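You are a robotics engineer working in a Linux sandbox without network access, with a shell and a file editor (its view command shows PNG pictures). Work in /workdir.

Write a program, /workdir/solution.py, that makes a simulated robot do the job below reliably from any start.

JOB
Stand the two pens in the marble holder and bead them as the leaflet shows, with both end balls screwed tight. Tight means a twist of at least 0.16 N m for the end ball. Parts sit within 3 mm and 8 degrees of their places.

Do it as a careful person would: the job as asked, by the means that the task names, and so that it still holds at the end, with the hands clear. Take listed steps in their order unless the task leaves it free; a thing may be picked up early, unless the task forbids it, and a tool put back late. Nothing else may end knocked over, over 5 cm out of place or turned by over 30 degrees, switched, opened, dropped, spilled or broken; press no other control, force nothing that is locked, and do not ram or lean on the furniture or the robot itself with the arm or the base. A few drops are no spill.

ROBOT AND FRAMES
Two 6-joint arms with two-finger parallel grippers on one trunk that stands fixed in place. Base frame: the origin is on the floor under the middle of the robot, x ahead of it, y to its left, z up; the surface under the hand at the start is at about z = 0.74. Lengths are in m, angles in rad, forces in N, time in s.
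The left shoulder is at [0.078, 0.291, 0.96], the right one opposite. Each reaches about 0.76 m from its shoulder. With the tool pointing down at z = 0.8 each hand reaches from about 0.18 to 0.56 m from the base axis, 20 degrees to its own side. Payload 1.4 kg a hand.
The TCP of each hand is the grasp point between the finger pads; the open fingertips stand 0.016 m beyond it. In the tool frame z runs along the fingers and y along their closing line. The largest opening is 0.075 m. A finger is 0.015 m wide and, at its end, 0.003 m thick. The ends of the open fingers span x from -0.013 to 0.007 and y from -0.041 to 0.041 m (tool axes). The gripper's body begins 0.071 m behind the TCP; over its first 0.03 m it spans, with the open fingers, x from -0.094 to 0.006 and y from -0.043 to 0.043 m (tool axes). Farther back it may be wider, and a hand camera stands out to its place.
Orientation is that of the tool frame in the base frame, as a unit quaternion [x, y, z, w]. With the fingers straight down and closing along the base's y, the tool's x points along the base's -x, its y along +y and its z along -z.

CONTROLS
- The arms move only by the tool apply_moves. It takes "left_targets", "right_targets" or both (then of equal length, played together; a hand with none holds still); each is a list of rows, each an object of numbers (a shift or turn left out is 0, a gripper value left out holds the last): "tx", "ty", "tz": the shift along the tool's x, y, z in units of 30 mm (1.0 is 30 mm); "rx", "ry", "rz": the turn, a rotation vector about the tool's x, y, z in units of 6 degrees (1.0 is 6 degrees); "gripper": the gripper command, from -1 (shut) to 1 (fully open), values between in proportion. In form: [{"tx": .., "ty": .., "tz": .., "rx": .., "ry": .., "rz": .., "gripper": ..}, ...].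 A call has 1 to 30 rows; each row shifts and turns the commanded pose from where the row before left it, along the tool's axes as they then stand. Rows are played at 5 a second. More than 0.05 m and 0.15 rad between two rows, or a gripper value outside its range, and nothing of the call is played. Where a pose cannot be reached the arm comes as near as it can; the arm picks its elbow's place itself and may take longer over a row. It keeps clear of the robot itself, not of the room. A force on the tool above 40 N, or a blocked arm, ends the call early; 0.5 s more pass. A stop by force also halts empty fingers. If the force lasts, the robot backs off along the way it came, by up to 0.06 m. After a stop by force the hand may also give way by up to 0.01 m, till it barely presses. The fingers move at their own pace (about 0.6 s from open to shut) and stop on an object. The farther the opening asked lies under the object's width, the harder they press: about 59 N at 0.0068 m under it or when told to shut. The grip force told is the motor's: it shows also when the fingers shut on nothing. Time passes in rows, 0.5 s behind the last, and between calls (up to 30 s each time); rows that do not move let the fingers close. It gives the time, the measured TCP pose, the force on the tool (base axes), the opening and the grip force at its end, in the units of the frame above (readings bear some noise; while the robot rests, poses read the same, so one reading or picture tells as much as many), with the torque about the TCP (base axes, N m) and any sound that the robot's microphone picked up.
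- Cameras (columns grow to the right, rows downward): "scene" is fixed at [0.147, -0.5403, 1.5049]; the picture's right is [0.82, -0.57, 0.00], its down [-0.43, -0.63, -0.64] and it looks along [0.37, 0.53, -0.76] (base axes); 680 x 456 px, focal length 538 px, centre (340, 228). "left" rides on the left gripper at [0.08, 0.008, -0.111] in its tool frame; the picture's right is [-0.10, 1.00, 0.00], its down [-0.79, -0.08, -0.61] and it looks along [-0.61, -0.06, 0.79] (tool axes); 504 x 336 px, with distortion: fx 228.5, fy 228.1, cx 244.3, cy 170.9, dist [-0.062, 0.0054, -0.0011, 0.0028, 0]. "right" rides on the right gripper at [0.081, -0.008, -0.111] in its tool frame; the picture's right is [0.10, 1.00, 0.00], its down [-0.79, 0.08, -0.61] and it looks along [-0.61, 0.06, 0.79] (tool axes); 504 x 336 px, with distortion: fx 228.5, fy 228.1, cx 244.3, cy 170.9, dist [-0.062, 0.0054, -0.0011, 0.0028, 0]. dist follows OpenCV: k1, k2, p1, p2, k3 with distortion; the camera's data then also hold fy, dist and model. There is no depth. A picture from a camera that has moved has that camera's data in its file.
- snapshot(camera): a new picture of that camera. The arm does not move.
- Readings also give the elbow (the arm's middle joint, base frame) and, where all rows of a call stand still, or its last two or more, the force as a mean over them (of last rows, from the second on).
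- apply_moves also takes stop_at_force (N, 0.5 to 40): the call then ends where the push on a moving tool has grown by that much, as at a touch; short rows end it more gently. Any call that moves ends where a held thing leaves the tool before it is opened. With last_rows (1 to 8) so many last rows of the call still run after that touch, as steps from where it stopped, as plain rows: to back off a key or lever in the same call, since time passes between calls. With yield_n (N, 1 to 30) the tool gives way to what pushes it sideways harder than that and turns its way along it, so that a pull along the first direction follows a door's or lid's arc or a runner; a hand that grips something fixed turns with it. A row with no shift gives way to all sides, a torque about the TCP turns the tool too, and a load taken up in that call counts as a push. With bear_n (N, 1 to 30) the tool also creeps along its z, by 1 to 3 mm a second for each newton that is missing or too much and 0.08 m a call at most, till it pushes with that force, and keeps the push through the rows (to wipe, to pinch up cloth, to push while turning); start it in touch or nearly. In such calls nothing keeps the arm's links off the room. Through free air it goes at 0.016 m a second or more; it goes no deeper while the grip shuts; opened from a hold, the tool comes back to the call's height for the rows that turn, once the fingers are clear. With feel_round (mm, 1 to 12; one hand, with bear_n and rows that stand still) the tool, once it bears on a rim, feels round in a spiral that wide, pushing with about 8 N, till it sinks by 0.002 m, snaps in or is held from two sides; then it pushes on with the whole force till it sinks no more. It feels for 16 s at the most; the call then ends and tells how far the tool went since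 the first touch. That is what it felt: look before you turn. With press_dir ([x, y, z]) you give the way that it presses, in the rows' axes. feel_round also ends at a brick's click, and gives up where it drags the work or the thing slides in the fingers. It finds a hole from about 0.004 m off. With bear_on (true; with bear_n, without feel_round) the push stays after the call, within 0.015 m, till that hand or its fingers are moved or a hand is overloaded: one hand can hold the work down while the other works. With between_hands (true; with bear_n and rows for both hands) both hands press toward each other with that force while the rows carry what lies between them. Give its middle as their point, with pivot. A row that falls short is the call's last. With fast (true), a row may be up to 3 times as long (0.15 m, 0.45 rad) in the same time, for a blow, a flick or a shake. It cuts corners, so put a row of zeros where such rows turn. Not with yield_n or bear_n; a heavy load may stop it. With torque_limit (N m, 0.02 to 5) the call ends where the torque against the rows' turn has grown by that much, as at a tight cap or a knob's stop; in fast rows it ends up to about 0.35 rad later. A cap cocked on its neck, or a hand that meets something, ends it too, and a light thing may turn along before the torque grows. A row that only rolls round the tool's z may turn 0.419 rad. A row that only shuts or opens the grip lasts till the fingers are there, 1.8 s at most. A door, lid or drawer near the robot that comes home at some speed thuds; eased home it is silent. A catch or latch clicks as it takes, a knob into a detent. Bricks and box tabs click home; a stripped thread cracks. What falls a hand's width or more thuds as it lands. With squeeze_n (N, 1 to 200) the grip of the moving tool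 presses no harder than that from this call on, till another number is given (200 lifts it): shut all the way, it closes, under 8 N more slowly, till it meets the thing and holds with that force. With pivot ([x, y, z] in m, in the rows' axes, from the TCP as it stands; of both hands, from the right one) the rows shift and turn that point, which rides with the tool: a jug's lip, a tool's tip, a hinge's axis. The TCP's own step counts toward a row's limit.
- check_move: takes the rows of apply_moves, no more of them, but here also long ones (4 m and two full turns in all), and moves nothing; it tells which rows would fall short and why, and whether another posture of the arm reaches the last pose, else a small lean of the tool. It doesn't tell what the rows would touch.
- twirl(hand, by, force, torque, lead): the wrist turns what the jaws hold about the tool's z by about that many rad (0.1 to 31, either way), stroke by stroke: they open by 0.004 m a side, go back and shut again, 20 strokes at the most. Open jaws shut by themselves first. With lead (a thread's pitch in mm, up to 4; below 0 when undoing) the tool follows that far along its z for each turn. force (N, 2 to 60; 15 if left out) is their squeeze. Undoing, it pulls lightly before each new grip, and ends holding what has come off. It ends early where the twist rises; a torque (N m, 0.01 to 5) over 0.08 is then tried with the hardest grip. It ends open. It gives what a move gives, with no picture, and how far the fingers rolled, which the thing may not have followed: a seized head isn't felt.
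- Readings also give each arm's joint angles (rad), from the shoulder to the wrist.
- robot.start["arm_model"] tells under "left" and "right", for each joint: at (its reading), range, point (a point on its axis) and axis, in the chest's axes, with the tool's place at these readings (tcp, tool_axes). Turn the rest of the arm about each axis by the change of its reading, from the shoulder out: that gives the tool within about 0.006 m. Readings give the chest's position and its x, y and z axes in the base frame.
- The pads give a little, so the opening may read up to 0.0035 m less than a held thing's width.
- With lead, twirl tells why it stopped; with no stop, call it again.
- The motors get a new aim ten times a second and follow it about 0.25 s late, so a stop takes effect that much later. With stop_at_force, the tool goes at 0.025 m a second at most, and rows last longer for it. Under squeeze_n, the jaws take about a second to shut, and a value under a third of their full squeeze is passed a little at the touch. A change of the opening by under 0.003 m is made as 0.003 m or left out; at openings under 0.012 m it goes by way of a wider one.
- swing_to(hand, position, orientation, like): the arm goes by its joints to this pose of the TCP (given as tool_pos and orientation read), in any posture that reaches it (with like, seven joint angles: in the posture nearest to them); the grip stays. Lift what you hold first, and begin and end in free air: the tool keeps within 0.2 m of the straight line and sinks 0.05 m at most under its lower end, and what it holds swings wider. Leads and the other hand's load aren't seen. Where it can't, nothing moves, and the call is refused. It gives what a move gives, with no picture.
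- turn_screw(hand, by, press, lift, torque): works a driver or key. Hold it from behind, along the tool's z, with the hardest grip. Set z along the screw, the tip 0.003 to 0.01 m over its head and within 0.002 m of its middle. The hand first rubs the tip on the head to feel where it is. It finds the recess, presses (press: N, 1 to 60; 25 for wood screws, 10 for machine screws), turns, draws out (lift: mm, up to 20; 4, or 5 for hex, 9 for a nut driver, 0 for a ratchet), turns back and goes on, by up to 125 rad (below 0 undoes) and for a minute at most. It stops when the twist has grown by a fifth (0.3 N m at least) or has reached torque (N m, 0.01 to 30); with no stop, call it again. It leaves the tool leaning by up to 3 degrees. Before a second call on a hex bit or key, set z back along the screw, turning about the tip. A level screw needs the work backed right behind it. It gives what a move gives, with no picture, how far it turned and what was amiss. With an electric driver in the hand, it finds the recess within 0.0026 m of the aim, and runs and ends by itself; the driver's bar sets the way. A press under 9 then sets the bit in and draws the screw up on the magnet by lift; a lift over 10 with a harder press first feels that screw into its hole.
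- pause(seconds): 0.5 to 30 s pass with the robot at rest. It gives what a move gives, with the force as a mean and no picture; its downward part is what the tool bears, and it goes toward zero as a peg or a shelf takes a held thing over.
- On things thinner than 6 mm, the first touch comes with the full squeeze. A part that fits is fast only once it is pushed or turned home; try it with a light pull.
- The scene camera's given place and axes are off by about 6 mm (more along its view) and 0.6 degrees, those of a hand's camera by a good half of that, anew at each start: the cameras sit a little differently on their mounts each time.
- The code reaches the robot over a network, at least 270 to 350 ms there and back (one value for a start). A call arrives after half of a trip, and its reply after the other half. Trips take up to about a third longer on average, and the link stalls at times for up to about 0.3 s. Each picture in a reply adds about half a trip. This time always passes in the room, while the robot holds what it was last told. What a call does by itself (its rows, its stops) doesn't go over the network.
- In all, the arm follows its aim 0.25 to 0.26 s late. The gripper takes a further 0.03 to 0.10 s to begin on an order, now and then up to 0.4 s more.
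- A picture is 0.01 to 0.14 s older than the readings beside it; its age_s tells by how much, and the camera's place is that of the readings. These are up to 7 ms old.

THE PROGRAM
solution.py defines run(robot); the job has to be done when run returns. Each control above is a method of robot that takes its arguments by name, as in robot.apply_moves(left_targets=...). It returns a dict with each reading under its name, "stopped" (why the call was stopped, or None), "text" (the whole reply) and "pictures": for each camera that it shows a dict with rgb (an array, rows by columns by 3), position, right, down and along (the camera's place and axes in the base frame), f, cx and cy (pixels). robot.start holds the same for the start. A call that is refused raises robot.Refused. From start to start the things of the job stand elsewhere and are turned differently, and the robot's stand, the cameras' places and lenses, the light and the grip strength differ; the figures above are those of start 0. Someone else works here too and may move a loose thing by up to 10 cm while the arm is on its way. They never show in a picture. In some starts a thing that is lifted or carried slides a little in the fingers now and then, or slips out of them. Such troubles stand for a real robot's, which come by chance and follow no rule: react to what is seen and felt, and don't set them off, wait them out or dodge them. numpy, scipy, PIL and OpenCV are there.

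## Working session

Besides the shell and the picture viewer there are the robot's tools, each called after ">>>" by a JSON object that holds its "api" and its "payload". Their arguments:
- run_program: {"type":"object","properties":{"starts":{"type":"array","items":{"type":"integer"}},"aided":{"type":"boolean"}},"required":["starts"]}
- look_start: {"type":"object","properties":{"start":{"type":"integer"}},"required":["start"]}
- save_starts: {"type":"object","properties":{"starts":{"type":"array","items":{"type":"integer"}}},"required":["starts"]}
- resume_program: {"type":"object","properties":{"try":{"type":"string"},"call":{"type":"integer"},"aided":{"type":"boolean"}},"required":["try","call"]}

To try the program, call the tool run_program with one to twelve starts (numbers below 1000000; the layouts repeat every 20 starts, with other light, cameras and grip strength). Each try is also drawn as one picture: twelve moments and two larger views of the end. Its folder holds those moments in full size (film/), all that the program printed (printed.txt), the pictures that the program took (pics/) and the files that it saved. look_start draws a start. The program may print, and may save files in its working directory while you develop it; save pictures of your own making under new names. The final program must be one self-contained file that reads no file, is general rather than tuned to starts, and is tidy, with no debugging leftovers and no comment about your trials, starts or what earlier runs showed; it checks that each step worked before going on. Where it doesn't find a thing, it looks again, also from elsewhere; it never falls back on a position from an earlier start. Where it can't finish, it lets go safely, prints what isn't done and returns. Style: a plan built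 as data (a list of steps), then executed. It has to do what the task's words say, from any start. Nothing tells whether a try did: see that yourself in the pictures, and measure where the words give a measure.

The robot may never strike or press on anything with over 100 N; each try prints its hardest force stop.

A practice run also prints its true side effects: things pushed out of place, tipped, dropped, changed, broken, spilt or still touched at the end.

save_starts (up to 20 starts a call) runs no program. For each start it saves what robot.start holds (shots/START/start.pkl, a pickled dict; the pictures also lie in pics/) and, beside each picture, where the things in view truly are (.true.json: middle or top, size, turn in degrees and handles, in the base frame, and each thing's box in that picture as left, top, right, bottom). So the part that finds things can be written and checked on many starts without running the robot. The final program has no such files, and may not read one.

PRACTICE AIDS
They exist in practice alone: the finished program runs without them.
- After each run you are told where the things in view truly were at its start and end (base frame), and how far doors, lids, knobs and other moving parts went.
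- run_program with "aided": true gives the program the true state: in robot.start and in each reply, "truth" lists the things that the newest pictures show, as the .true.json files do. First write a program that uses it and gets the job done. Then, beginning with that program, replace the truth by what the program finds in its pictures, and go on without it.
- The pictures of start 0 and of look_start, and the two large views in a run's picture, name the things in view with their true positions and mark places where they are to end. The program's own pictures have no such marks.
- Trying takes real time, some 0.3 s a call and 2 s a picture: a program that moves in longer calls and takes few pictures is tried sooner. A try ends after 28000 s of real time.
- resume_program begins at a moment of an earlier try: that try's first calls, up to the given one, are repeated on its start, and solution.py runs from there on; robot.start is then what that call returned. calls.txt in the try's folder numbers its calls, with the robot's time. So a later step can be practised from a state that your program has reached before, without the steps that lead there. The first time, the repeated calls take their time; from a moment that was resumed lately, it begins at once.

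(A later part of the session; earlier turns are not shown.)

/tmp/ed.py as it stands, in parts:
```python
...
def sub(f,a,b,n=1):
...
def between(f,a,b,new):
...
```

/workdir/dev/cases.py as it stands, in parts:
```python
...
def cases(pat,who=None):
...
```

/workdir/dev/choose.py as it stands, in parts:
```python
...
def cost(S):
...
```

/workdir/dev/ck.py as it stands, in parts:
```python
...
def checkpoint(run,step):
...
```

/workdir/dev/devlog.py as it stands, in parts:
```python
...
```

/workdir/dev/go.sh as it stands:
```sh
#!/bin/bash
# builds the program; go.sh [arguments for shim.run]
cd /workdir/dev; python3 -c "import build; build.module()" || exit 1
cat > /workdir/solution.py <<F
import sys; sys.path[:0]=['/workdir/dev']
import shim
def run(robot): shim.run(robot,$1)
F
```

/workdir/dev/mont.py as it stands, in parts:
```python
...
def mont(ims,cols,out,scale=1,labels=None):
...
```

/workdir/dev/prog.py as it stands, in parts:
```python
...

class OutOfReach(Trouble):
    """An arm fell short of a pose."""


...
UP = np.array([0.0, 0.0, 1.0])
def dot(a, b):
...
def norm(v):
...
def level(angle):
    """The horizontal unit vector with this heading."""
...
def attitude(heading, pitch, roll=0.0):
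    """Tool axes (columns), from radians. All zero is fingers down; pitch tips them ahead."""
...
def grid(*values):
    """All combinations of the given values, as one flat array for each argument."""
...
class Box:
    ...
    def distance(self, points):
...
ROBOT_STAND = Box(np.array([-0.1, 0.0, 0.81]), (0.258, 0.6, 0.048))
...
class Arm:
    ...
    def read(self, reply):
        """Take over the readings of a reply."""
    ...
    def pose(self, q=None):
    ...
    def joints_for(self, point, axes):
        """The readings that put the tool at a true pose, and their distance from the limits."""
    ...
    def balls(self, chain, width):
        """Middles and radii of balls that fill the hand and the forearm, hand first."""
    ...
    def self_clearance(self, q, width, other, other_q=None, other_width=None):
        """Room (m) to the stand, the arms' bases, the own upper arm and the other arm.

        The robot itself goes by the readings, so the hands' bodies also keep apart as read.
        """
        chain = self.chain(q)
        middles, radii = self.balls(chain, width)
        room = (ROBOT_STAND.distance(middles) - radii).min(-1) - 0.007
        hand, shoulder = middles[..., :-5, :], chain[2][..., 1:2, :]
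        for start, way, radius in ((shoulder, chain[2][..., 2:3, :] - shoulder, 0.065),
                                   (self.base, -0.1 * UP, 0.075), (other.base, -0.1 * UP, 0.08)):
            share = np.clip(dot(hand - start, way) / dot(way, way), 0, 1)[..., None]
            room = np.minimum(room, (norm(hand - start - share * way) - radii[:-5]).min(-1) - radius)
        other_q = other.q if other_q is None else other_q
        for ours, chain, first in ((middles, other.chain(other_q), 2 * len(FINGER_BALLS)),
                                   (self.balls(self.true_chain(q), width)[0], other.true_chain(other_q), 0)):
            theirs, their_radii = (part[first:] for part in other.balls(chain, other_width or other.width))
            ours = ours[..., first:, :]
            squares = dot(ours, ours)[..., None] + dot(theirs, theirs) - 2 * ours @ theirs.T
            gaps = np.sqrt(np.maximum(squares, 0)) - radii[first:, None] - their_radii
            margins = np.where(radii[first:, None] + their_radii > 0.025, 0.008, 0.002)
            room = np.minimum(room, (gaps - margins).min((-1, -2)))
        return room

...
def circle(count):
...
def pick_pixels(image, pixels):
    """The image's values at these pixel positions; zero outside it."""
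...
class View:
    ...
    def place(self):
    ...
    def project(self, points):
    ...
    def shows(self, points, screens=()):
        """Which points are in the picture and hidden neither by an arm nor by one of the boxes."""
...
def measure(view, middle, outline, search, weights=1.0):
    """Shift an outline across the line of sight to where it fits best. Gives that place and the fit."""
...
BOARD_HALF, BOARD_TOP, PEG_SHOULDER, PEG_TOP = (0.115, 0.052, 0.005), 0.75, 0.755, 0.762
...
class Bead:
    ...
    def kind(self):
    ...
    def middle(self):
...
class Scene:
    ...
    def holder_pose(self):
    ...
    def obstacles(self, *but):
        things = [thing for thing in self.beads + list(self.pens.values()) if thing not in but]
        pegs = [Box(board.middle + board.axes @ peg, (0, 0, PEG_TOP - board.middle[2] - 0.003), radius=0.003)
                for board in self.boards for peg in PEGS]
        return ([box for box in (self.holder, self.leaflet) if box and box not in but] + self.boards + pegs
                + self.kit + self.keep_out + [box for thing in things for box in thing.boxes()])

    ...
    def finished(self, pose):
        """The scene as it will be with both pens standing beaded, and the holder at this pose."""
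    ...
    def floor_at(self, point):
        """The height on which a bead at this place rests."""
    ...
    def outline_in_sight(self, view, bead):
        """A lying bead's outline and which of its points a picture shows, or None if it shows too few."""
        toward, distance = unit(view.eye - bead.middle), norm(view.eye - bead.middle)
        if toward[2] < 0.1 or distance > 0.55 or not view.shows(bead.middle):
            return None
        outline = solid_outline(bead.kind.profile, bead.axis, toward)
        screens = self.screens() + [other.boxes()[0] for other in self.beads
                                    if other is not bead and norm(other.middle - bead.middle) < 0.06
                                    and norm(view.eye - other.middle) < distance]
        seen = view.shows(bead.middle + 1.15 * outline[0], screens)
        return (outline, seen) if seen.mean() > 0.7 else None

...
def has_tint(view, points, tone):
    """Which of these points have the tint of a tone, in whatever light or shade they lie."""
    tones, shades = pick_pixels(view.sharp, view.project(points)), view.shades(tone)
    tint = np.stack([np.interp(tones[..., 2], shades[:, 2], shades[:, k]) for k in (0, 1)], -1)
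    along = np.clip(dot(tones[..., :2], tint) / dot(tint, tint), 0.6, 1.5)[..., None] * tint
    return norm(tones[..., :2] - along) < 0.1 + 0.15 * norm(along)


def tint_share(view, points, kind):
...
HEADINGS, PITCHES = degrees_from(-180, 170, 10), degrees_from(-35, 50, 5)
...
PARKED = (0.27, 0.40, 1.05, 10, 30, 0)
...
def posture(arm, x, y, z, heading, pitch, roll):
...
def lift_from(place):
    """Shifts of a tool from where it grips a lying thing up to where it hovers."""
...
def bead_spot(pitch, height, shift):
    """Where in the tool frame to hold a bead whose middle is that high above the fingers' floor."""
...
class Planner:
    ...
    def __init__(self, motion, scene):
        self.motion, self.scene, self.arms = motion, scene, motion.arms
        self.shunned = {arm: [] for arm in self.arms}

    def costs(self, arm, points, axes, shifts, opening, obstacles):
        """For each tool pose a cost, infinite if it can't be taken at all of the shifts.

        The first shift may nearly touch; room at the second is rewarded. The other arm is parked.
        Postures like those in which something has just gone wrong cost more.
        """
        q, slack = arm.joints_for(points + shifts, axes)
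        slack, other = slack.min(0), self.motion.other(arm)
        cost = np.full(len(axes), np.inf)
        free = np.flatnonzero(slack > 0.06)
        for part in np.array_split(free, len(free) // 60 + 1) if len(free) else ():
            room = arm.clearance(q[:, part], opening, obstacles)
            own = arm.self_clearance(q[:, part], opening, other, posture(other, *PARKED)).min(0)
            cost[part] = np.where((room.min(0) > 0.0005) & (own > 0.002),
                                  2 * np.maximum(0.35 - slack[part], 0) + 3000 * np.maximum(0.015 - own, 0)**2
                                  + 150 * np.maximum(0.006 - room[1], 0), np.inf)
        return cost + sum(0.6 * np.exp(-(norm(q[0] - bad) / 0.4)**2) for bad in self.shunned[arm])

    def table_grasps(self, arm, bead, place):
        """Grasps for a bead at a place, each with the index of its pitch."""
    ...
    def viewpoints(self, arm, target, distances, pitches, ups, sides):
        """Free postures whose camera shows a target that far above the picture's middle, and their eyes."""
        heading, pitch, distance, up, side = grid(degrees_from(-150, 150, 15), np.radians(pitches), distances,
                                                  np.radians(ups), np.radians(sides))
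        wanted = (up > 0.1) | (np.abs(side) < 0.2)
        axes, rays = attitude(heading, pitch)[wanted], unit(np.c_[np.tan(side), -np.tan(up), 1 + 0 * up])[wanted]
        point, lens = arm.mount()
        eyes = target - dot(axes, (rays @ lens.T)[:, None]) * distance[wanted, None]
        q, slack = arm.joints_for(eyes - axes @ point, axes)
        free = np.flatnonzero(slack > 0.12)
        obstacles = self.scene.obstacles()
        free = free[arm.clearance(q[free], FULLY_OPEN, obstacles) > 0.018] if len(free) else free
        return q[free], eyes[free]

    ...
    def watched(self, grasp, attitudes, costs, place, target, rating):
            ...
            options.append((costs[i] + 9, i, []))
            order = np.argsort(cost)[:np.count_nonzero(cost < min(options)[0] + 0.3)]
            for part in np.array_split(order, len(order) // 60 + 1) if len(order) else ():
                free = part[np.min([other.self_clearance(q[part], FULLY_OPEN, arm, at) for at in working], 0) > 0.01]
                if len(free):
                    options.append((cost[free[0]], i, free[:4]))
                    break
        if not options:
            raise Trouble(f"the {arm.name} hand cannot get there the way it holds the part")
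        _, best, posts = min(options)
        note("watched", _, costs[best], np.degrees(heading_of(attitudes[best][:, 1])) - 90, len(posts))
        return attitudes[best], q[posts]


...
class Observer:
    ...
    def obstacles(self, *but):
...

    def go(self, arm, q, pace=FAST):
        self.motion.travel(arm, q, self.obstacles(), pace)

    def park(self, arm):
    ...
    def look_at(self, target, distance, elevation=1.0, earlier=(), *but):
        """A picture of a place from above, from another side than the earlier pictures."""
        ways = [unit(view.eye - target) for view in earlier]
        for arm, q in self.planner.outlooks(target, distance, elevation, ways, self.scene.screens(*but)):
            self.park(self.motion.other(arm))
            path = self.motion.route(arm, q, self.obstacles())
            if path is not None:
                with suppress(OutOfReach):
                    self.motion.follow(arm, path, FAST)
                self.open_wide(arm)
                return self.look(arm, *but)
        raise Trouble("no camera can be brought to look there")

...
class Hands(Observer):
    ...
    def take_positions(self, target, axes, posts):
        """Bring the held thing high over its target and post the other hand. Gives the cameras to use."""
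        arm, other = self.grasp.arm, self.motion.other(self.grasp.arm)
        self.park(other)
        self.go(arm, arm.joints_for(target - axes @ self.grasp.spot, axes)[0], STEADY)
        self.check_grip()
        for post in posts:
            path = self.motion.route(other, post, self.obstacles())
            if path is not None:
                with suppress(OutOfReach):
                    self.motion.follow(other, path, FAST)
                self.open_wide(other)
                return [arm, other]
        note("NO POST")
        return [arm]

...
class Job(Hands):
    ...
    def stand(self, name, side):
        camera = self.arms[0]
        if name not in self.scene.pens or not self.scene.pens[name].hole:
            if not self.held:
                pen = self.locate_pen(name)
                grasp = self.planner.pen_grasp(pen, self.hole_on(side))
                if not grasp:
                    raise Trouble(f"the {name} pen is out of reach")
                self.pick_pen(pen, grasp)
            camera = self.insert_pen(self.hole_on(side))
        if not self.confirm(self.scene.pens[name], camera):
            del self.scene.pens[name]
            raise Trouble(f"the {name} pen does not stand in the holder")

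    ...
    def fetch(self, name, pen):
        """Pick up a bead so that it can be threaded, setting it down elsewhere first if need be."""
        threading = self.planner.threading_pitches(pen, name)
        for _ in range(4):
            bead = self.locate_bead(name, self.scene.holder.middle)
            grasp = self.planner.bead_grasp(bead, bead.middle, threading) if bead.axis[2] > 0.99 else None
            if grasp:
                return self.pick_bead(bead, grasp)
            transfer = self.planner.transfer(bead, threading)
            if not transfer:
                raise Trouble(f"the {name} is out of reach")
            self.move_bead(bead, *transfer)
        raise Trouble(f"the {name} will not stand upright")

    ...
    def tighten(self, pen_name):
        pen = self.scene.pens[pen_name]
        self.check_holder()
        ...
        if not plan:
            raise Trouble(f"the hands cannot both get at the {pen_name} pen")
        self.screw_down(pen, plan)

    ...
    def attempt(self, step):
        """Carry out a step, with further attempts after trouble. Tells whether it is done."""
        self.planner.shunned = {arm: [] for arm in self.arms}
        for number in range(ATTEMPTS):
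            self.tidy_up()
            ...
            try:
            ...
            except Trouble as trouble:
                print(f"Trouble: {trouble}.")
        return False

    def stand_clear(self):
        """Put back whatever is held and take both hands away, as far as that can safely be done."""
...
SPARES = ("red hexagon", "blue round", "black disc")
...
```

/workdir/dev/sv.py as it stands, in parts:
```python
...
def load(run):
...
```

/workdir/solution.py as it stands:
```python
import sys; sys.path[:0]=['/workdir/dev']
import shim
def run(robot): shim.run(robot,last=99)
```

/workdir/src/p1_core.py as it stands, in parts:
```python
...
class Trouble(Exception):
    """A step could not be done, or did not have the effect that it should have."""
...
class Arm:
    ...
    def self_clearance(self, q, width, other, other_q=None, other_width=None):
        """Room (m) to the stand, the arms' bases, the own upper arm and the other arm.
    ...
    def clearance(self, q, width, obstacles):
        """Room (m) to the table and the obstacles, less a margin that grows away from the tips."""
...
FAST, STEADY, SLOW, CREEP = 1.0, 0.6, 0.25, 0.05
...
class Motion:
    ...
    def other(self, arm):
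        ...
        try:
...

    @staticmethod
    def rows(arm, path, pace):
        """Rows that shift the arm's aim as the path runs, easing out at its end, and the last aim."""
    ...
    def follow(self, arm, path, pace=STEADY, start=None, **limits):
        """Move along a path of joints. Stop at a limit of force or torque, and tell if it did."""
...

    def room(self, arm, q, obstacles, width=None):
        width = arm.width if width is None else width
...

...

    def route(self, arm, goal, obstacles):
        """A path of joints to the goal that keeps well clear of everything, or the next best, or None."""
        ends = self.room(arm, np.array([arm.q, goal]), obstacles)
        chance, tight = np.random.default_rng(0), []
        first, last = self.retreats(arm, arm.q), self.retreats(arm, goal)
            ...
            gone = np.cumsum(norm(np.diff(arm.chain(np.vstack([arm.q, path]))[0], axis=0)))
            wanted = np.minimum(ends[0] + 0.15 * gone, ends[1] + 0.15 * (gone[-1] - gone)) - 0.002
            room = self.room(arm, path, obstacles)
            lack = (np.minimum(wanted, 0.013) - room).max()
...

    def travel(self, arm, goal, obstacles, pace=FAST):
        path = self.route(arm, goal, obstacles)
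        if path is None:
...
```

```bash
cd /workdir/dev; cat > e3.py <<'E'
from ed import *
between('p1','''    def room(self, arm, q, obstacles, width=None):''','''    @staticmethod
    def retreats''','''    def room(self, arm, q, zones):
        """The room that an arm has to the robot itself and to each of some lists of obstacles."""
        return np.array([arm.self_clearance(q, arm.width, self.other(arm))]
                        + [arm.clearance(q, arm.width, zone) for zone in zones if zone])

''')
sub('p1','''    def route(self, arm, goal, obstacles):
        """A path of joints to the goal that keeps well clear of everything, or the next best, or None."""
        ends = self.room(arm, np.array([arm.q, goal]), obstacles)
''','''    def route(self, arm, goal, *zones):
        """A path of joints to the goal that keeps well clear of everything, or the next best, or None.

        Where an end of the path lies close to a zone or within it, the room has to grow from there.
        """
        begin, end = self.room(arm, np.array([arm.q, goal]), zones).T[..., None]
''')
sub('p1','''np.minimum(ends[0] + 0.15 * gone, ends[1] + 0.15 * (gone[-1] - gone)) - 0.002
            room = self.room(arm, path, obstacles)''','''np.minimum(begin + 0.15 * gone, end + 0.15 * (gone[-1] - gone)) - 0.002
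            room = self.room(arm, path, zones)''')
between('p1','''
    def travel(self''',None,'')
sub('p4','''                + self.kit + self.keep_out + [box''','''                + self.kit + [box''')
sub('p5','''        obstacles = self.scene.obstacles()
        free = free[''','''        obstacles = self.scene.obstacles() + self.scene.keep_out
        free = free[''')
sub('p6','''    def go(self, arm, q, pace=FAST):
        self.motion.travel(arm, q, self.obstacles(), pace)
''','''    def route(self, arm, q):
        return self.motion.route(arm, q, self.obstacles(), self.scene.keep_out)

    def go(self, arm, q, pace=FAST):
        path = self.route(arm, q)
        if path is None:
            raise Trouble(f"the {arm.name} arm has no clear way")
        self.motion.follow(arm, path, pace)
''')
sub('p6','path = self.motion.route(arm, q, self.obstacles())','path = self.route(arm, q)')
sub('p7','path = self.motion.route(other, post, self.obstacles())','path = self.route(other, post)')
E
python3 e3.py; tail -12 ../src/p1_core.py; grep -n "motion.room\|\.travel" ../src/*.py; ./go.sh last=99; head -22 /workdir/runs/046_start136/notes.txt | cut -c1-200 | tail -12; cat t16.py | head -30
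cat > t58.py <<'E'
"best table grasp cost of each part with the pens standing, over the surveys of all runs"
from ck import *
prog.note=lambda *a:None
for d in sorted(glob.glob('/workdir/runs/04[56]*/step02.pk')):
    job,n=pickle.load(open(d,'rb')); S=job.scene; out=[]
    with S.finished(S.holder_pose()):
        for b in S.beads:
            if b.name in SPARES: continue
            G=[g.cost for a in job.arms for g,_ in job.planner.table_grasps(a,b,b.middle)]
            if min(G,default=9)>0.4 or len(G)<60: out.append('%s %s n%d c%.2f'%(b.name,b.middle[:2].round(2),len(G),min(G,default=9)))
    print(d.split('/')[-2],len(S.beads),' | '.join(out))
E
python3 t58.py
```

```text
            stops = [arm.q] + via + [goal]
            path = np.vstack([np.linspace(a, b, int(np.abs(b - a).max() / 0.025) + 2)[1:]
                              for a, b in zip(stops, stops[1:])])
            gone = np.cumsum(norm(np.diff(arm.chain(np.vstack([arm.q, path]))[0], axis=0)))
            wanted = np.minimum(begin + 0.15 * gone, end + 0.15 * (gone[-1] - gone)) - 0.002
            room = self.room(arm, path, zones)
            lack = (np.minimum(wanted, 0.013) - room).max()
            if lack <= 0:
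                return path
            if (room > np.minimum(wanted - 0.002, 0.004)).all():
                tight.append((lack + 0.01 * gone[-1], path))
        return min(tight, key=lambda option: option[0], default=(0, None))[1]
44 72 survey 0.297 13
44 72 CHECKPOINT 1 cpu 21
44 72 STEP place_holder
46 97 track [0.7 0.3 -7] 0.49
46 97 CHECKPOINT 2 cpu 21
46 97 STEP clear_the_way
46 97 CHECKPOINT 3 cpu 23
46 97 STEP stand gold 1
50 104 gold 0.758 0.286 [0.473 0.522] [0.473 0.763] 0.718 [0.401 0.058 0.758]
50 104 gold 0.745 0.179 [0.352 0.347] [0.352 0.503] 0.423 [0.408 0.122 0.745]
54 112 pen fit 0.497
56 115 pen fit 0.488
from sv import *
from replay import *
def surveyed(run):
    f=f'/workdir/tmp/obs_{run}.pk'
    if os.path.exists(f): O=pickle.load(open(f,'rb')); return O
    O=Observer(Replay(run)); O.survey(); O.motion.robot=None; pickle.dump(O,open(f,'wb')); return O
if __name__=='__main__':
  for run in RUNS[int(sys.argv[1])::2]:
    O=surveyed(run); S=O.scene; P=O.planner; t0=time.time(); out=[]
    left=1 if S.holder.axes[1,0]>0 else -1
    for n,h in(('gold',left),('purple',-left)):
        pen=S.pens.pop(n); g=P.pen_grasp(pen,h); out.append('%s %.1f'%(g.arm.name[0],g.cost) if g else 'NONE'); pen.hole=h; S.pens[n]=pen; S.set_holder(S.holder_pose())
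    for n,names in(('gold',['pink round','white disc','green melon','white disc','pink round']),('purple',['teal round','yellow hexagon','brown barrel','orange hexagon']),('gold',['end ball']),('purple',['end ball'])):
        pen=S.pens[n]
        for name in names:
            b=[b for b in S.beads if b.name==name]
            if not b: out.append('?'+name); continue
            b=b[0]; th=[P.threading_pitches(a,pen,name) for a in O.arms]; g=P.bead_grasp(b,th)
            out.append('%s%d %.1f'%(g.arm.name[0],np.degrees(np.arccos(-g.axes[2,2])*np.sign(-g.axes[2,0]))+.5,g.cost) if g else 'NONE'+str(b.middle[:2])); S.beads.remove(b); pen.beads.append(name)
    print(run[-2:],'|'.join(out),'t%.1f'%(time.time()-t0))
045_start100 14 
045_start101 14 
045_start105 14 pink round [ 0.61 -0.14] n47 c0.02
045_start106 14 pink round [0.59 0.27] n22 c0.40
045_start111 14 orange hexagon [ 0.59 -0.11] n58 c0.02
045_start118 14 end ball [0.47 0.2 ] n50 c0.17 | end ball [ 0.58 -0.08] n0 c9.00
046_start122 14 teal round [0.2  0.24] n1 c2.09
046_start123 14 
046_start124 14 
046_start127 14 
046_start128 14 pink round [ 0.53 -0.07] n56 c0.10 | brown barrel [0.42 0.31] n47 c0.00 | end ball [ 0.6  -0.07] n8 c0.78
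046_start130 14 green melon [ 0.23 -0.22] n9 c0.53
046_start132 14 orange hexagon [ 0.17 -0.2 ] n24 c1.01
046_start136 13 green melon [0.63 0.13] n54 c0.10
046_start137 14 end ball [0.61 0.06] n48 c0.08
046_start139 14 teal round [0.68 0.13] n54 c0.09 | yellow hexagon [ 0.41 -0.29] n48 c0.00 | orange hexagon [ 0.59 -0.15] n9 c0.51 | end ball [ 0.57 -0.15] n2 c1.24
```

```bash
cd /workdir/dev; python3 - <<'E'
from ed import *
sub('p1','(self.base, -0.1 * UP, 0.075)','(self.base, -0.1 * UP, 0.065)')
E
./go.sh last=99; python3 t58.py | grep -E "122|130|132"; (python3 t23.py 0 > /tmp/a0 2>&1 &  python3 t23.py 1 > /tmp/a1 2>&1; wait; sort /tmp/a0 /tmp/a1 | cut -c1-220)
```

```text
046_start122 14 teal round [0.2  0.24] n1 c2.09
046_start130 14 green melon [ 0.23 -0.22] n9 c0.53
046_start132 14 orange hexagon [ 0.17 -0.2 ] n24 c1.01
40 14 l p29 29..-100 hold 59 c1.6 | l p50 20..-90 hold 50 c2.0 t3.6
41 14 l p20 29..-100 hold 20 c1.4 | r p29 100..-29 hold -10 c1.5 t5.4
42 14 l p29 25..-105 hold 20 c1.6 | r p29 95..-35 hold 0 c1.5 | teal round Tl1.2 t5.7
43 14 r p50 80..-25 hold -70 c2.3 | r p40 90..-40 hold -80 c1.9 t3.1
44 14 r p50 80..-20 hold -59 c2.2 | r p40 100..-29 hold -59 c1.7 t2.8
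45 14 r p10 65..-65 hold -20 c1.2 | NONE | white disc Tl0.0 | teal round Tl0.0 | brown barrel Tl0.0 | end ball Tl0.1 t3.3
46 14 l p50 10..-80 hold 40 c2.4 | l p59 5..-80 hold 90 c3.1 t3.0
47 14 r p29 95..-35 hold -10 c1.6 | r p50 85..-35 hold -59 c1.9 t2.9
48 14 l p50 35..-85 hold 80 c2.1 | l p50 5..-65 hold 29 c2.9 t2.7
49 14 l p10 25..-105 hold 50 c1.2 | l p20 25..-105 hold 20 c1.3 t5.1
50 14 r p29 100..-29 hold -80 c1.8 | r p20 100..-29 hold -29 c1.6 | green melon Tr0.5 t6.1
51 14 r p50 95..-20 hold -50 c1.9 | r p29 75..-14 hold 0 c2.3 t3.0
52 14 r p20 100..-29 hold -29 c1.3 | r p20 90..-40 hold 10 c1.6 t4.0
53 14 l p10 25..-105 hold 20 c1.1 | l p20 35..-95 hold 50 c1.5 t4.3
54 14 l p20 40..-90 hold 59 c1.3 | l p29 35..-90 hold 20 c1.7 t3.8
55 14 l p10 29..-100 hold 40 c1.1 | l p10 35..-95 hold 40 c1.2 t5.5
56 14 l p50 5..-80 hold 29 c2.5 | l p50 5..-75 hold 50 c2.8 t2.4
57 14 r p29 95..-35 hold -29 c1.5 | r p20 90..-40 hold 0 c1.5 t2.8
58 14 r p29 85..-25 hold -29 c1.9 | r p29 85..-45 hold 0 c1.6 | end ball STUCK t3.5
59 14 r p59 70..-20 hold -80 c2.8 | r p50 75..-29 hold -59 c2.2 t2.5
```

```bash
cd /workdir/dev; cat > t59.py <<'E'
"t59.py run step name: what limits the table grasps of a bead"
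from ck import *
prog.note=lambda *a:None
job,n=checkpoint(sys.argv[1],int(sys.argv[2])); S=job.scene
b=[b for b in S.beads if sys.argv[3] in b.name][int(sys.argv[4]) if len(sys.argv)>4 else 0]; place=b.middle; print(place)
heading,pitch=grid(HEADINGS,PITCHES); axes=attitude(heading,pitch); spots=bead_spot(pitch,place[2]-min(S.floor_at(place),BOARD_TOP),0*pitch)
for arm in job.arms:
    q,sl=arm.joints_for(place-dot(axes,spots[:,None])+lift_from(place),axes); sl=sl.min(0); o=job.motion.other(arm)
    ok=(sl>0.06)&(spots[:,2]<0.0148); room=arm.clearance(q,0.028,S.obstacles(b)).min(0)
    chain=arm.chain(q); m,r=arm.balls(chain,0.028); hand=m[...,:-5,:]; sh=chain[2][...,1:2,:]
    parts=[(ROBOT_STAND.distance(m)-r).min(-1).min(0)-0.007]
    for start,way,rad in((sh,chain[2][...,2:3,:]-sh,.065),(arm.base,-.1*UP,.065),(o.base,-.1*UP,.08)):
        s=np.clip(dot(hand-start,way)/dot(way,way),0,1)[...,None]; parts.append((norm(hand-start-s*way)-r[:-5]).min(-1).min(0)-rad)
    parts.append(arm.self_clearance(q,0.028,o,posture(o,*PARKED)).min(0))
    print(arm.name,ok.sum())
    worst=np.minimum(room,parts[-1])
    for i in [i for i in np.argsort(-worst) if ok[i]][:9]:
        print('  h%.0f p%.0f slack %.2f room %.1f'%(*np.degrees([heading[i],pitch[i]]),sl[i],room[i]*1e3),[round(p[i]*1e3,1).item() for p in parts])
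E
python3 t59.py 046_start122 2 teal;  python3 t59.py 046_start130 2 melon; python3 t59.py 046_start132 2 orange
```

```text
[0.2  0.24 0.75]
left 346
  h10 p-5 slack 0.46 room -1.3 [3.0, 4.3, 14.3, 441.6, 3.0]
  h20 p-5 slack 0.44 room -1.3 [3.1, 14.9, 24.2, 429.5, 3.1]
  h20 p0 slack 0.37 room -0.8 [-1.5, 12.4, 20.6, 423.9, -1.5]
  h10 p0 slack 0.38 room -0.8 [-1.6, -0.6, 8.0, 437.7, -1.6]
  h0 p-10 slack 0.55 room -1.8 [10.1, 5.1, 16.7, 440.0, 5.1]
  h-30 p-10 slack 0.57 room -1.8 [12.5, 7.4, 18.0, 410.5, 7.4]
  h-20 p-10 slack 0.57 room -1.8 [12.5, 3.2, 14.7, 426.0, 3.2]
  h-10 p-10 slack 0.57 room -1.8 [11.0, 2.4, 14.2, 434.9, 2.4]
  h10 p-10 slack 0.53 room -1.8 [9.7, 10.9, 21.9, 445.5, 9.7]
right 98
  h140 p45 slack 0.39 room -1.2 [2.1, 187.7, 416.8, 38.5, 2.1]
  h140 p50 slack 0.47 room -1.5 [7.7, 191.9, 413.3, 48.1, 7.7]
  h130 p50 slack 0.62 room -2.3 [5.2, 206.9, 395.5, 44.1, 5.2]
  h130 p45 slack 0.66 room -2.6 [0.4, 202.3, 401.4, 34.9, 0.4]
  h140 p40 slack 0.30 room -1.6 [-3.0, 183.1, 420.9, 28.8, -3.0]
  h-40 p-15 slack 0.15 room -3.0 [12.8, 168.0, 419.1, 6.9, 6.9]
  h-40 p-20 slack 0.18 room -3.2 [12.8, 173.7, 415.4, 19.2, 12.8]
  h120 p50 slack 0.72 room -3.9 [0.9, 214.6, 379.2, 40.3, 0.9]
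  h120 p45 slack 0.79 room -4.2 [-2.7, 210.7, 387.3, 31.9, -2.7]
[ 0.23 -0.22  0.75]
left 127
  h-140 p30 slack 0.22 room -0.1 [-0.2, 172.2, 419.2, 44.7, -0.2]
  h-140 p35 slack 0.32 room -0.3 [7.3, 177.0, 415.0, 53.8, 7.3]
  h-130 p35 slack 0.54 room -0.4 [8.2, 190.1, 402.8, 50.9, 8.2]
  h-140 p40 slack 0.40 room -0.6 [14.8, 181.1, 411.3, 63.1, 14.8]
  h-130 p40 slack 0.64 room -0.6 [14.6, 195.3, 398.3, 59.8, 14.6]
  h-130 p30 slack 0.43 room -0.7 [1.7, 184.2, 404.3, 42.3, 1.7]
  h-140 p45 slack 0.46 room -1.0 [22.2, 184.7, 408.0, 72.6, 22.2]
  h-130 p45 slack 0.67 room -1.0 [20.8, 200.0, 392.6, 68.9, 20.8]
  h40 p-5 slack 0.07 room -1.3 [19.0, 157.5, 410.3, 13.5, 13.5]
right 376
  h0 p0 slack 0.53 room 0.7 [4.6, 20.1, 36.2, 428.5, 4.6]
  h0 p-5 slack 0.61 room 0.3 [12.2, 27.6, 45.4, 430.6, 12.2]
  h10 p0 slack 0.53 room -0.7 [3.8, 9.8, 26.7, 425.6, 3.8]
  h-10 p0 slack 0.51 room -0.8 [5.2, 32.9, 48.2, 414.9, 5.2]
  h-30 p0 slack 0.48 room -0.8 [6.0, 62.2, 76.5, 390.8, 6.0]
  h-20 p0 slack 0.50 room -0.8 [5.7, 47.2, 61.9, 402.0, 5.7]
  h30 p0 slack 0.54 room -0.8 [1.8, 2.1, 19.5, 416.4, 1.8]
  h20 p0 slack 0.54 room -0.8 [2.9, 3.4, 20.9, 423.5, 2.9]
  h0 p-10 slack 0.69 room -0.9 [20.7, 34.5, 55.7, 432.6, 20.7]
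[ 0.17 -0.2   0.75]
left 183
  h20 p-10 slack 0.08 room 1.9 [3.1, 151.6, 397.3, 6.3, 3.1]
  h30 p-20 slack 0.35 room 2.1 [1.3, 166.4, 382.2, 27.6, 1.3]
  h30 p-15 slack 0.33 room 2.0 [1.1, 164.7, 382.0, 14.9, 1.1]
  h30 p-10 slack 0.30 room 1.9 [1.0, 162.5, 382.2, 2.8, 1.0]
  h30 p-25 slack 0.37 room 0.9 [1.3, 167.7, 382.7, 40.6, 1.3]
  h40 p-20 slack 0.17 room 2.1 [-0.5, 177.9, 365.7, 27.6, -0.5]
  h40 p-15 slack 0.15 room 2.0 [-0.6, 174.3, 366.6, 14.7, -0.6]
  h40 p-25 slack 0.19 room -0.9 [-0.3, 181.1, 365.4, 40.9, -0.3]
  h40 p-10 slack 0.13 room 1.9 [-2.8, 170.2, 368.0, 2.2, -2.8]
right 331
  h0 p-25 slack 0.60 room 2.2 [3.1, 46.4, 60.4, 400.5, 3.1]
  h0 p-20 slack 0.64 room 2.1 [3.3, 42.7, 52.0, 398.2, 3.3]
  h0 p-15 slack 0.56 room 2.0 [3.1, 38.1, 44.6, 395.8, 3.1]
  h0 p-10 slack 0.49 room 1.9 [3.1, 33.3, 38.3, 393.3, 3.1]
  h10 p-25 slack 0.57 room 2.2 [1.8, 40.8, 56.8, 390.7, 1.8]
  h10 p-20 slack 0.64 room 2.1 [1.6, 35.9, 46.6, 389.5, 1.6]
  h10 p-15 slack 0.59 room 2.0 [1.4, 30.1, 37.2, 388.4, 1.4]
  h10 p-10 slack 0.51 room 1.9 [1.4, 23.5, 28.8, 387.4, 1.4]
  h-10 p-20 slack 0.60 room 2.1 [1.4, 50.2, 57.8, 396.7, 1.4]
```

```bash
cd /workdir/dev; cat > e4.py <<'E'
from ed import *
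sub('p5','''        self.shunned = {arm: [] for arm in self.arms}

''','''        self.begin_anew()

    def begin_anew(self):
        """Forget the postures that led to trouble, and the leeway given where nothing was in reach."""
        self.shunned, self.leeway = {arm: [] for arm in self.arms}, 0.0

''')
sub('p5','''            cost[part] = np.where((room.min(0) > 0.0005) & (own > 0.002),
                                  2 * np.maximum(0.35 - slack[part], 0) + 3000 * np.maximum(0.015 - own, 0)**2
                                  + 150 * np.maximum(0.006 - room[1], 0), np.inf)
''','''            lack = np.maximum(np.maximum(0.0005 - room.min(0), 0.002 - own), 0)
            cost[part] = np.where(lack > self.leeway, np.inf,
                                  2 * np.maximum(0.35 - slack[part], 0) + 3000 * np.maximum(0.015 - own, 0)**2
                                  + 150 * np.maximum(0.006 - room[1], 0) + 400 * lack)
''')
sub('p1','''class OutOfReach(Trouble):
    """An arm fell short of a pose."""
''','''class FallsShort(Trouble):
    """An arm did not get to a pose."""


class NoRoom(Trouble):
    """No pose was found in which a hand can do something."""
''')
import re
for f in ('p1_core','p6_look','p7_hands'):
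    s=open(f'/workdir/src/{f}.py').read(); open(f'/workdir/src/{f}.py','w').write(s.replace('OutOfReach','FallsShort'))
sub('p5','raise Trouble(f"the {arm.name} hand cannot get there','raise NoRoom(f"the {arm.name} hand cannot get there')
sub('p8','raise Trouble(f"the {name} pen is out of reach")','raise NoRoom(f"the {name} pen is out of reach")')
sub('p8','raise Trouble(f"the {name} is out of reach")','raise NoRoom(f"the {name} is out of reach")')
sub('p8','raise Trouble(f"the hands cannot both','raise NoRoom(f"the hands cannot both')
sub('p8','self.planner.shunned = {arm: [] for arm in self.arms}\n','self.planner.begin_anew()\n')
sub('p8','''                print(f"Trouble: {trouble}.")
        return False
''','''                print(f"Trouble: {trouble}.")
                self.planner.leeway += 0.0015 * isinstance(trouble, NoRoom)
        return False
''')
E
python3 e4.py; ./go.sh last=99
python3 tt.py 046_start136 0 300 melon 0.63 0.13 0.2; python3 tt.py 046_start128 0 300 melon 0.32 -0.08 0.2; python3 tt.py 046_start128 0 520 barrel 0.42 0.31 0.2; grep -n "examined yellow" /workdir/runs/046_start137/notes.txt;  grep -B3 -A1 "no longer" /workdir/runs/046_start122/notes.txt | cut -c1-120
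```

```text
0 0.0 [0.624, 0.127, 0.748] tilt 0 
259 472.2 [0.625, 0.126, 0.75] tilt 0 
261 475.2 [0.624, 0.127, 0.762] tilt 0 
262 476.6 [0.625, 0.126, 0.809] tilt 0 
263 479.8 [0.576, 0.061, 0.947] tilt 0 
265 485.8 [0.576, 0.061, 0.925] tilt 0 
268 487.7 [0.575, 0.061, 0.919] tilt 0 
270 490.2 [0.576, 0.06, 0.917] tilt 1 stopped in row 2 (left hand): the force on the tool changed 
271 491.4 [0.574, 0.061, 0.922] tilt 0 
272 492.4 [0.574, 0.061, 0.928] tilt 0 
276 495.3 [0.574, 0.061, 0.926] tilt 0 
279 497.3 [0.574, 0.059, 0.92] tilt 0 
283 501.5 [0.575, 0.058, 0.922] tilt 0 
284 502.5 [0.573, 0.059, 0.918] tilt 0 
285 503.9 [0.574, 0.059, 0.914] tilt 0 stopped in row 2 (left hand): the force on the tool changed 
286 505.1 [0.574, 0.059, 0.926] tilt 0 
289 507.1 [0.575, 0.058, 0.921] tilt 0 
290 508.1 [0.577, 0.057, 0.921] tilt 0 
291 509.3 [0.577, 0.058, 0.919] tilt 0 stopped in row 2 (left hand): the force on the tool changed 
292 510.3 [0.576, 0.058, 0.925] tilt 0 
295 512.3 [0.574, 0.059, 0.92] tilt 0 
297 514.3 [0.576, 0.058, 0.922] tilt 0 
298 515.3 [0.575, 0.058, 0.92] tilt 0 
299 517.4 [0.575, 0.059, 0.888] tilt 0 
300 519.1 [0.575, 0.06, 0.868] tilt 1 
0 0.0 [0.323, -0.082, 0.748] tilt 0 
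207 380.4 [0.371, -0.014, 0.748] tilt 0 
242 453.2 [0.371, -0.015, 0.761] tilt 0 
243 454.6 [0.371, -0.016, 0.808] tilt 0 
244 458.1 [0.548, 0.07, 0.945] tilt 0 
246 464.2 [0.546, 0.07, 0.922] tilt 0 
247 465.2 [0.549, 0.069, 0.926] tilt 0 
248 466.2 [0.547, 0.07, 0.921] tilt 1 
251 468.1 [0.544, 0.07, 0.923] tilt 0 
254 470.0 [0.545, 0.07, 0.921] tilt 0 
255 471.0 [0.545, 0.07, 0.919] tilt 0 
257 474.1 [0.545, 0.07, 0.89] tilt 0 
258 475.3 [0.545, 0.07, 0.868] tilt 0 
294 526.8 [0.548, 0.069, 0.868] tilt 2 stopped in row 2 (left hand): the force on the tool changed 
0 0.0 [0.42, 0.311, 0.748] tilt 0 
499 827.6 [0.419, 0.311, 0.761] tilt 0 
500 829.0 [0.42, 0.311, 0.807] tilt 0 
285:436 729 examined yellow hexagon [0.286 -0.216 0.747] [0 0 1] 0.179 2
290:460 776 examined yellow hexagon [0.328 -0.16 0.747] [0 0 1] 0.13 2
343 603 CHECKPOINT 10 cpu 33
343 603 STEP thread purple teal round 0
350 623 examined teal round [0.342 -0.017 0.748] [0 0 1] 0.114 2
357 638 PRINT Trouble: the teal round is no longer where it was.
357 638 STEP thread purple teal round 0
```

```bash
cd /workdir/dev; cat cases.py; cat > t60.py <<'E'
"t60.py run:call ...: why a lying bead was not sighted in a reach_for picture"
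from ck import *
from cases import *
from mont import mont
ims=[]
for a in sys.argv[1:]:
    run,call=a.split(':'); run=os.path.basename(glob.glob('/workdir/runs/'+run+'*')[0])
    class U(pickle.Unpickler):
        def persistent_load(s,i): return None
    c=U(open(f'/workdir/runs/{run}/case{int(call):04d}.pk','rb')).load(); S=c['job'].scene; v=c['view']
    b=min([b for b in S.beads if b.name==c['step'][1]],key=lambda b:norm(b.middle-v.arm.pose()[0]))
    o=S.outline_in_sight(v,b)
    im=cv2.resize(v.rgb[...,::-1],None,fx=6,fy=6,interpolation=cv2.INTER_CUBIC)
    if o:
        outline,seen=o; found,fit=measure(v,b.middle,outline,0.005,seen/seen.mean())
        pts=found+0.6*outline[0][seen]; ht=has_tint(v,pts,b.kind.tone)
        print(a,b.name,'seen',seen.mean(),'fit',fit,'tint',tint_share(v,pts,b.kind),(found-b.middle)*1e3,np.median(pick_pixels(v.sharp,v.project(pts)),0),b.kind.tone,v.arm.table_tone)
        for p in v.project(found+outline[0]): cv2.circle(im,tuple(int(x*6+3) for x in p),1,(0,0,255),-1)
        for p,h in zip(v.project(pts),ht): cv2.circle(im,tuple(int(x*6+3) for x in p),1,(255,255,0) if h else (255,0,255),-1)
    x,y=(v.project(b.middle)*6).astype(int); im=cv2.copyMakeBorder(im,200,200,200,200,0); ims.append(np.ascontiguousarray(im[y:y+400,x:x+400][::-1,::-1]))
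mont(ims,4,'/workdir/tmp/a.png',1,sys.argv[1:])
E
python3 t60.py 046_start136:208 046_start136:222 046_start136:237 046_start128:479
```

```text
from ck import *
class U(pickle.Unpickler):
    def persistent_load(s,i): return None
def cases(pat,who=None):
    for f in sorted(glob.glob('/workdir/runs/'+pat+'*/case*.pk')):
        c=U(open(f,'rb')).load()
        if who is None or c['who'] in who:
            c['id']=f.split('/')[-2][-8:].replace('start','')+':'+str(int(f[-7:-3])); c['view'].__dict__.pop('sharp',None); yield c
046_start136:208 green melon seen 1.0 fit 0.5784828445520225 tint 0.4375 [0.91 0.14 0.37] [-0.35 -0.18 -0.25] (-0.25, -0.16, -0.02) [ 0.17 -0.24  1.75]
046_start136:222 green melon seen 1.0 fit 0.5552592454726113 tint 0.46875 [-0.45 -1.2   0.18] [-0.32 -0.19 -0.37] (-0.25, -0.16, -0.02) [ 0.17 -0.24  1.75]
046_start136:237 green melon seen 1.0 fit 0.5674351608426276 tint 0.46875 [ 1.13  0.94 -0.27] [-0.34 -0.18 -0.25] (-0.25, -0.16, -0.02) [ 0.17 -0.24  1.75]
046_start128:479 brown barrel seen 1.0 fit 0.3752871014120808 tint 0.375 [-0.83 -1.07 -3.72] [ 0.02  0.07 -0.36] (0.34, -0.29, -0.26) [ 0.15 -0.2   1.81]
```

View /workdir/tmp/a.png

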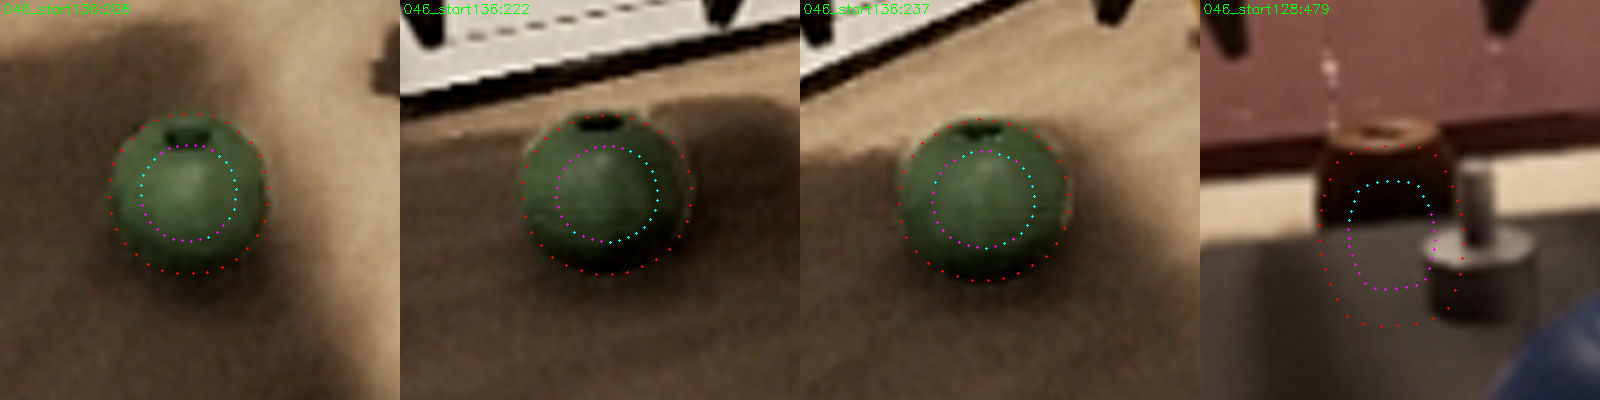

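```bash
cd /workdir/dev; cat > t61.py <<'E'
from ck import *
from cases import *
prog.note=lambda *a:None
def variants(view,points,tone):
    tones,shades=pick_pixels(view.sharp,view.project(points)),view.shades(tone)
    tint=np.stack([np.interp(tones[...,2],shades[:,2],shades[:,k]) for k in(0,1)],-1)
    def ok(tint,hi=1.5):
        along=np.clip(dot(tones[...,:2],tint)/dot(tint,tint),0.6,hi)[...,None]*tint
        return norm(tones[...,:2]-along)<0.1+0.15*norm(along)
    nom=np.array(tone[:2])+0*tint
    return [x.mean() for x in (ok(tint),ok(tint)|ok(nom),ok(tint)|ok((nom+tint)/2),ok(tint,2.2))]
R={}
for c in cases('04[56]',('reach_for',)):
    S=c['job'].scene; v=c['view']
    if len(c['step'])!=3: continue
    B=[b for b in S.beads if b.name==c['step'][1]]
    if not B: continue
    b=min(B,key=lambda b:norm(b.middle-v.arm.pose()[0])); o=S.outline_in_sight(v,b)
    if not o: continue
    outline,seen=o; found,fit=measure(v,b.middle,outline,0.005,seen/seen.mean())
    if fit<0.4: continue
    pos=variants(v,found+0.6*outline[0][seen],b.kind.tone); neg=[]
    for a in (0,1.57,3.14,4.7):
        p=b.middle+0.028*level(np.array(a))
        if v.shows(p+outline[0]).all() and min((norm(x.middle-p) for x in S.beads if x is not b),default=1)>0.03: neg.append(variants(v,p+0.6*outline[0],b.kind.tone))
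    R.setdefault(b.name,([],[]))[0].append(pos); R[b.name][1].extend(neg)
for k,(p,n) in R.items():
    p,n=np.array(p),np.array(n); print(k.ljust(15),len(p),'min',p.min(0).round(2),'p5',np.percentile(p,5,axis=0).round(2),'neg>.5',(n>.5).mean(0).round(3))
E
python3 t61.py
```

```text
pink round      33 min [0.97 0.97 0.97 1.  ] p5 [1. 1. 1. 1.] neg>.5 [0.02 0.02 0.02 0.02]
white disc      28 min [0.78 0.78 0.78 0.78] p5 [0.93 0.93 0.93 0.93] neg>.5 [0.73 0.94 0.92 0.75]
green melon     26 min [0.44 0.97 0.94 0.44] p5 [0.47 1.   0.98 0.47] neg>.5 [0. 0. 0. 0.]
teal round      21 min [0.94 0.94 0.94 0.94] p5 [1. 1. 1. 1.] neg>.5 [0. 0. 0. 0.]
yellow hexagon  18 min [0.94 0.94 0.94 0.94] p5 [0.99 0.99 0.99 0.99] neg>.5 [0.03 0.03 0.03 0.03]
brown barrel    21 min [0.72 0.72 0.72 0.72] p5 [0.91 0.91 0.91 0.91] neg>.5 [0.68 0.68 0.68 0.68]
orange hexagon  14 min [1. 1. 1. 1.] p5 [1. 1. 1. 1.] neg>.5 [0.   0.08 0.   0.  ]
end ball        26 min [0.81 0.81 0.81 0.81] p5 [0.88 0.88 0.88 0.9 ] neg>.5 [0.09 0.1  0.1  0.09]
```

```bash
cd /workdir/dev; cat > e5.py <<'E'
from ed import *
sub('p4','''    along = np.clip(dot(tones[..., :2], tint) / dot(tint, tint), 0.6, 1.5)[..., None] * tint
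    return norm(tones[..., :2] - along) < 0.1 + 0.15 * norm(along)
''','''    tints = np.array([tint, (tint + tone[:2]) / 2])
    along = np.clip(dot(tones[..., :2], tints) / dot(tints, tints), 0.6, 1.5)[..., None] * tints
    return (norm(tones[..., :2] - along) < 0.1 + 0.15 * norm(along)).any(0)
''')
sub('p4','''                                    and norm(view.eye - other.middle) < distance]
''','''                                    and norm(view.eye - other.middle) < distance]
        screens += self.boards * (self.floor_at(bead.middle) == TABLE)
''')
E
python3 e5.py; ./go.sh last=99; grep -n "" /workdir/runs/046_start122/notes.txt | awk '/STEP thread purple orange/{f=1} f' | head -100 | grep -vE "tints|bead orange|STEP" | cut -c1-130; python3 tt.py 046_start122 480 640 hexagon 0.3 -0.2 0.5 | head -50
```

```text
296:501 903 examined orange hexagon [0.245 -0.179 0.758] [0 0 1] 0.149 2
297:514 922 picked orange hexagon right [-0.1 -0 11.7] 17.9
298:514 922 watched 0.352 0 9.8 4
300:520 935 rod right -6.95 0.433
303:520 935 rod left -4.75 0.144
305:520 935 line up [1.3 -6.9 -1.5]
307:523 937 rod right -7.74 0.253
310:523 937 rod left -4.3 0.142
312:523 937 line up [0.8 -1.4 1.4]
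314:526 939 rod right -6.87 0.231
317:526 939 rod left -5.14 0.138
319:526 939 line up [0.2 1.4 -0.3]
320:527 941 before [0.1 0.3 -4.4] [0.985 0.17 -0]
321:528 942 stopped stopped in row 2 (right hand): the force on the tool changed by as much as was asked; the commanded pose now l
322:528 942 lowered 24.3 [-4.6 -2.5 -0.7] [0.9 0.1 -4.7]
324:531 944 rod right -7.83 0.401
327:531 944 rod left -5.15 0.143
329:531 944 line up [0.885 -0.695 0.284]
330:532 946 before [-0.3 -0.2 -4.2] [0.985 0.17 -0]
331:533 947 stopped stopped in row 2 (right hand): the force on the tool changed by as much as was asked; the commanded pose now l
332:533 947 lowered 24 [4.9 3.2 1.6] [0.9 1.6 -5]
334:537 949 rod right -7.83 0.371
337:537 949 rod left -5.93 0.142
339:537 949 line up [-0.352 -0.236 -0.859]
340:540 954 before [0.4 0.1 -5.5] [0.985 0.17 -0]
341:541 955 stopped stopped in row 2 (right hand): the force on the tool changed by as much as was asked; the commanded pose now l
342:541 955 lowered 24 [6.8 5.7 2] [0.7 0.8 -5]
344:544 956 rod right -7.4 0.279
347:544 956 rod left -5.4 0.143
349:544 956 line up [-0.2 0.9 1.9]
350:545 958 before [-0.1 -0.3 -5.1] [0.985 0.17 -0]
351:546 960 lowered 1.66 [1.6 0.9 1.9] [-0.5 -0.7 -27.3]
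352:550 964 confirm left [0.333 0.667 0.8 1 0] False
353:554 973 track [6.1 -5.6 -75.8] 0.249
354:557 976 confirm right [0.267 0.667 0.933 1 0.267] True
355:559 981 confirm right [nan nan 0.9 1 0.1] False
356:562 990 confirm left [nan nan nan 1 0.3] True
357:562 990 PRINT Trouble: the orange hexagon is not on the purple pen.
359:565 994 track [5.7 1 -10.8] 0.275
360:573 1014 beads [('orange hexagon', [10.0, 25.2, 25.5])]
361:586 1049 beads [('orange hexagon', [14.7, 23.1, 24.3])]
362:600 1090 beads [('orange hexagon', [16.0, 23.0, 23.8])]
363:607 1109 beads [('orange hexagon', [10.8, 21.6, 30.6])]
364:620 1146 beads [('orange hexagon', [15.6, 22.8, 25.8])]
365:625 1160 PRINT Trouble: the orange hexagon cannot be made out.
367:629 1168 track [3.6 3.6 -75.8] 0.386
368:637 1189 beads [('orange hexagon', [9.2, 9.2, 10.2])]
369:650 1225 beads [('orange hexagon', [6.9, 25.6, 58.6])]
370:662 1255 beads [('orange hexagon', [25.5, 28.1, 40.4])]
371:669 1273 beads [('orange hexagon', [14.8, 17.5, 23.6])]
372:682 1312 beads [('orange hexagon', [28.6, 36.8, 115.6])]
373:689 1330 beads [('orange hexagon', [21.9, 23.0, 23.3])]
374:696 1346 beads [('orange hexagon', [8.9, 10.6, 11.8])]
375:700 1355 PRINT Trouble: the orange hexagon cannot be made out.
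377:703 1359 track [-0.6 -1.4 -30.1] 0.469
378:711 1382 beads [('orange hexagon', [7.2, 26.8, 55.1])]
379:723 1412 beads [('orange hexagon', [27.3, 57.3, 117.7])]
380:730 1429 beads [('orange hexagon', [13.8, 21.2, 23.9])]
381:743 1467 beads [('orange hexagon', [21.7, 27.3, 56.4])]
382:750 1485 beads [('orange hexagon', [21.6, 24.7, 26.6])]
383:757 1501 beads [('orange hexagon', [6.1, 10.3, 11.0])]
384:769 1531 beads [('orange hexagon', [58.2, 115.9])]
385:776 1549 beads [('orange hexagon', [22.2, 22.3, 22.9])]
386:783 1566 beads [('orange hexagon', [10.7, 11.6, 12.9])]
387:793 1593 examined orange hexagon [0.278 0.05 0.749] [0.845 0.376 0.381] -0.0414 4
388:793 1593 PRINT Trouble: the orange hexagon is out of reach.
390:796 1599 track [-0.5 1.2 -4.3] 0.472
391:805 1622 examined orange hexagon [0.278 0.049 0.749] [0.917 0.321 0.236] -0.0452 4
392:805 1622 PRINT Trouble: the orange hexagon is out of reach.
394:809 1633 track [0.9 -1.1 1] 0.464
480 None [0.257, -0.173, 0.758] tilt 0 
513 920.8 [0.257, -0.173, 0.772] tilt 0 
514 922.4 [0.256, -0.174, 0.818] tilt 0 
515 927.3 [0.47, -0.042, 0.943] tilt 1 
517 933.8 [0.467, -0.039, 0.919] tilt 1 
518 934.8 [0.469, -0.037, 0.923] tilt 0 
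521 937.0 [0.468, -0.042, 0.92] tilt 1 
524 939.1 [0.469, -0.044, 0.921] tilt 0 
527 941.2 [0.47, -0.044, 0.917] tilt 0 
529 943.6 [0.469, -0.044, 0.921] tilt 0 
532 945.7 [0.469, -0.044, 0.917] tilt 0 
533 947.0 [0.471, -0.043, 0.916] tilt 0 stopped in row 2 (right hand): the force on the tool changed
534 948.1 [0.469, -0.045, 0.919] tilt 0 
535 949.4 [0.47, -0.044, 0.923] tilt 0 
538 951.5 [0.47, -0.044, 0.917] tilt 1 
541 954.9 [0.472, -0.043, 0.916] tilt 0 stopped in row 2 (right hand): the force on the tool changed
542 956.0 [0.47, -0.045, 0.919] tilt 0 
545 958.2 [0.469, -0.046, 0.916] tilt 1 
546 960.1 [0.468, -0.045, 0.894] tilt 1 
547 961.4 [0.461, -0.047, 0.806] tilt 26 
```

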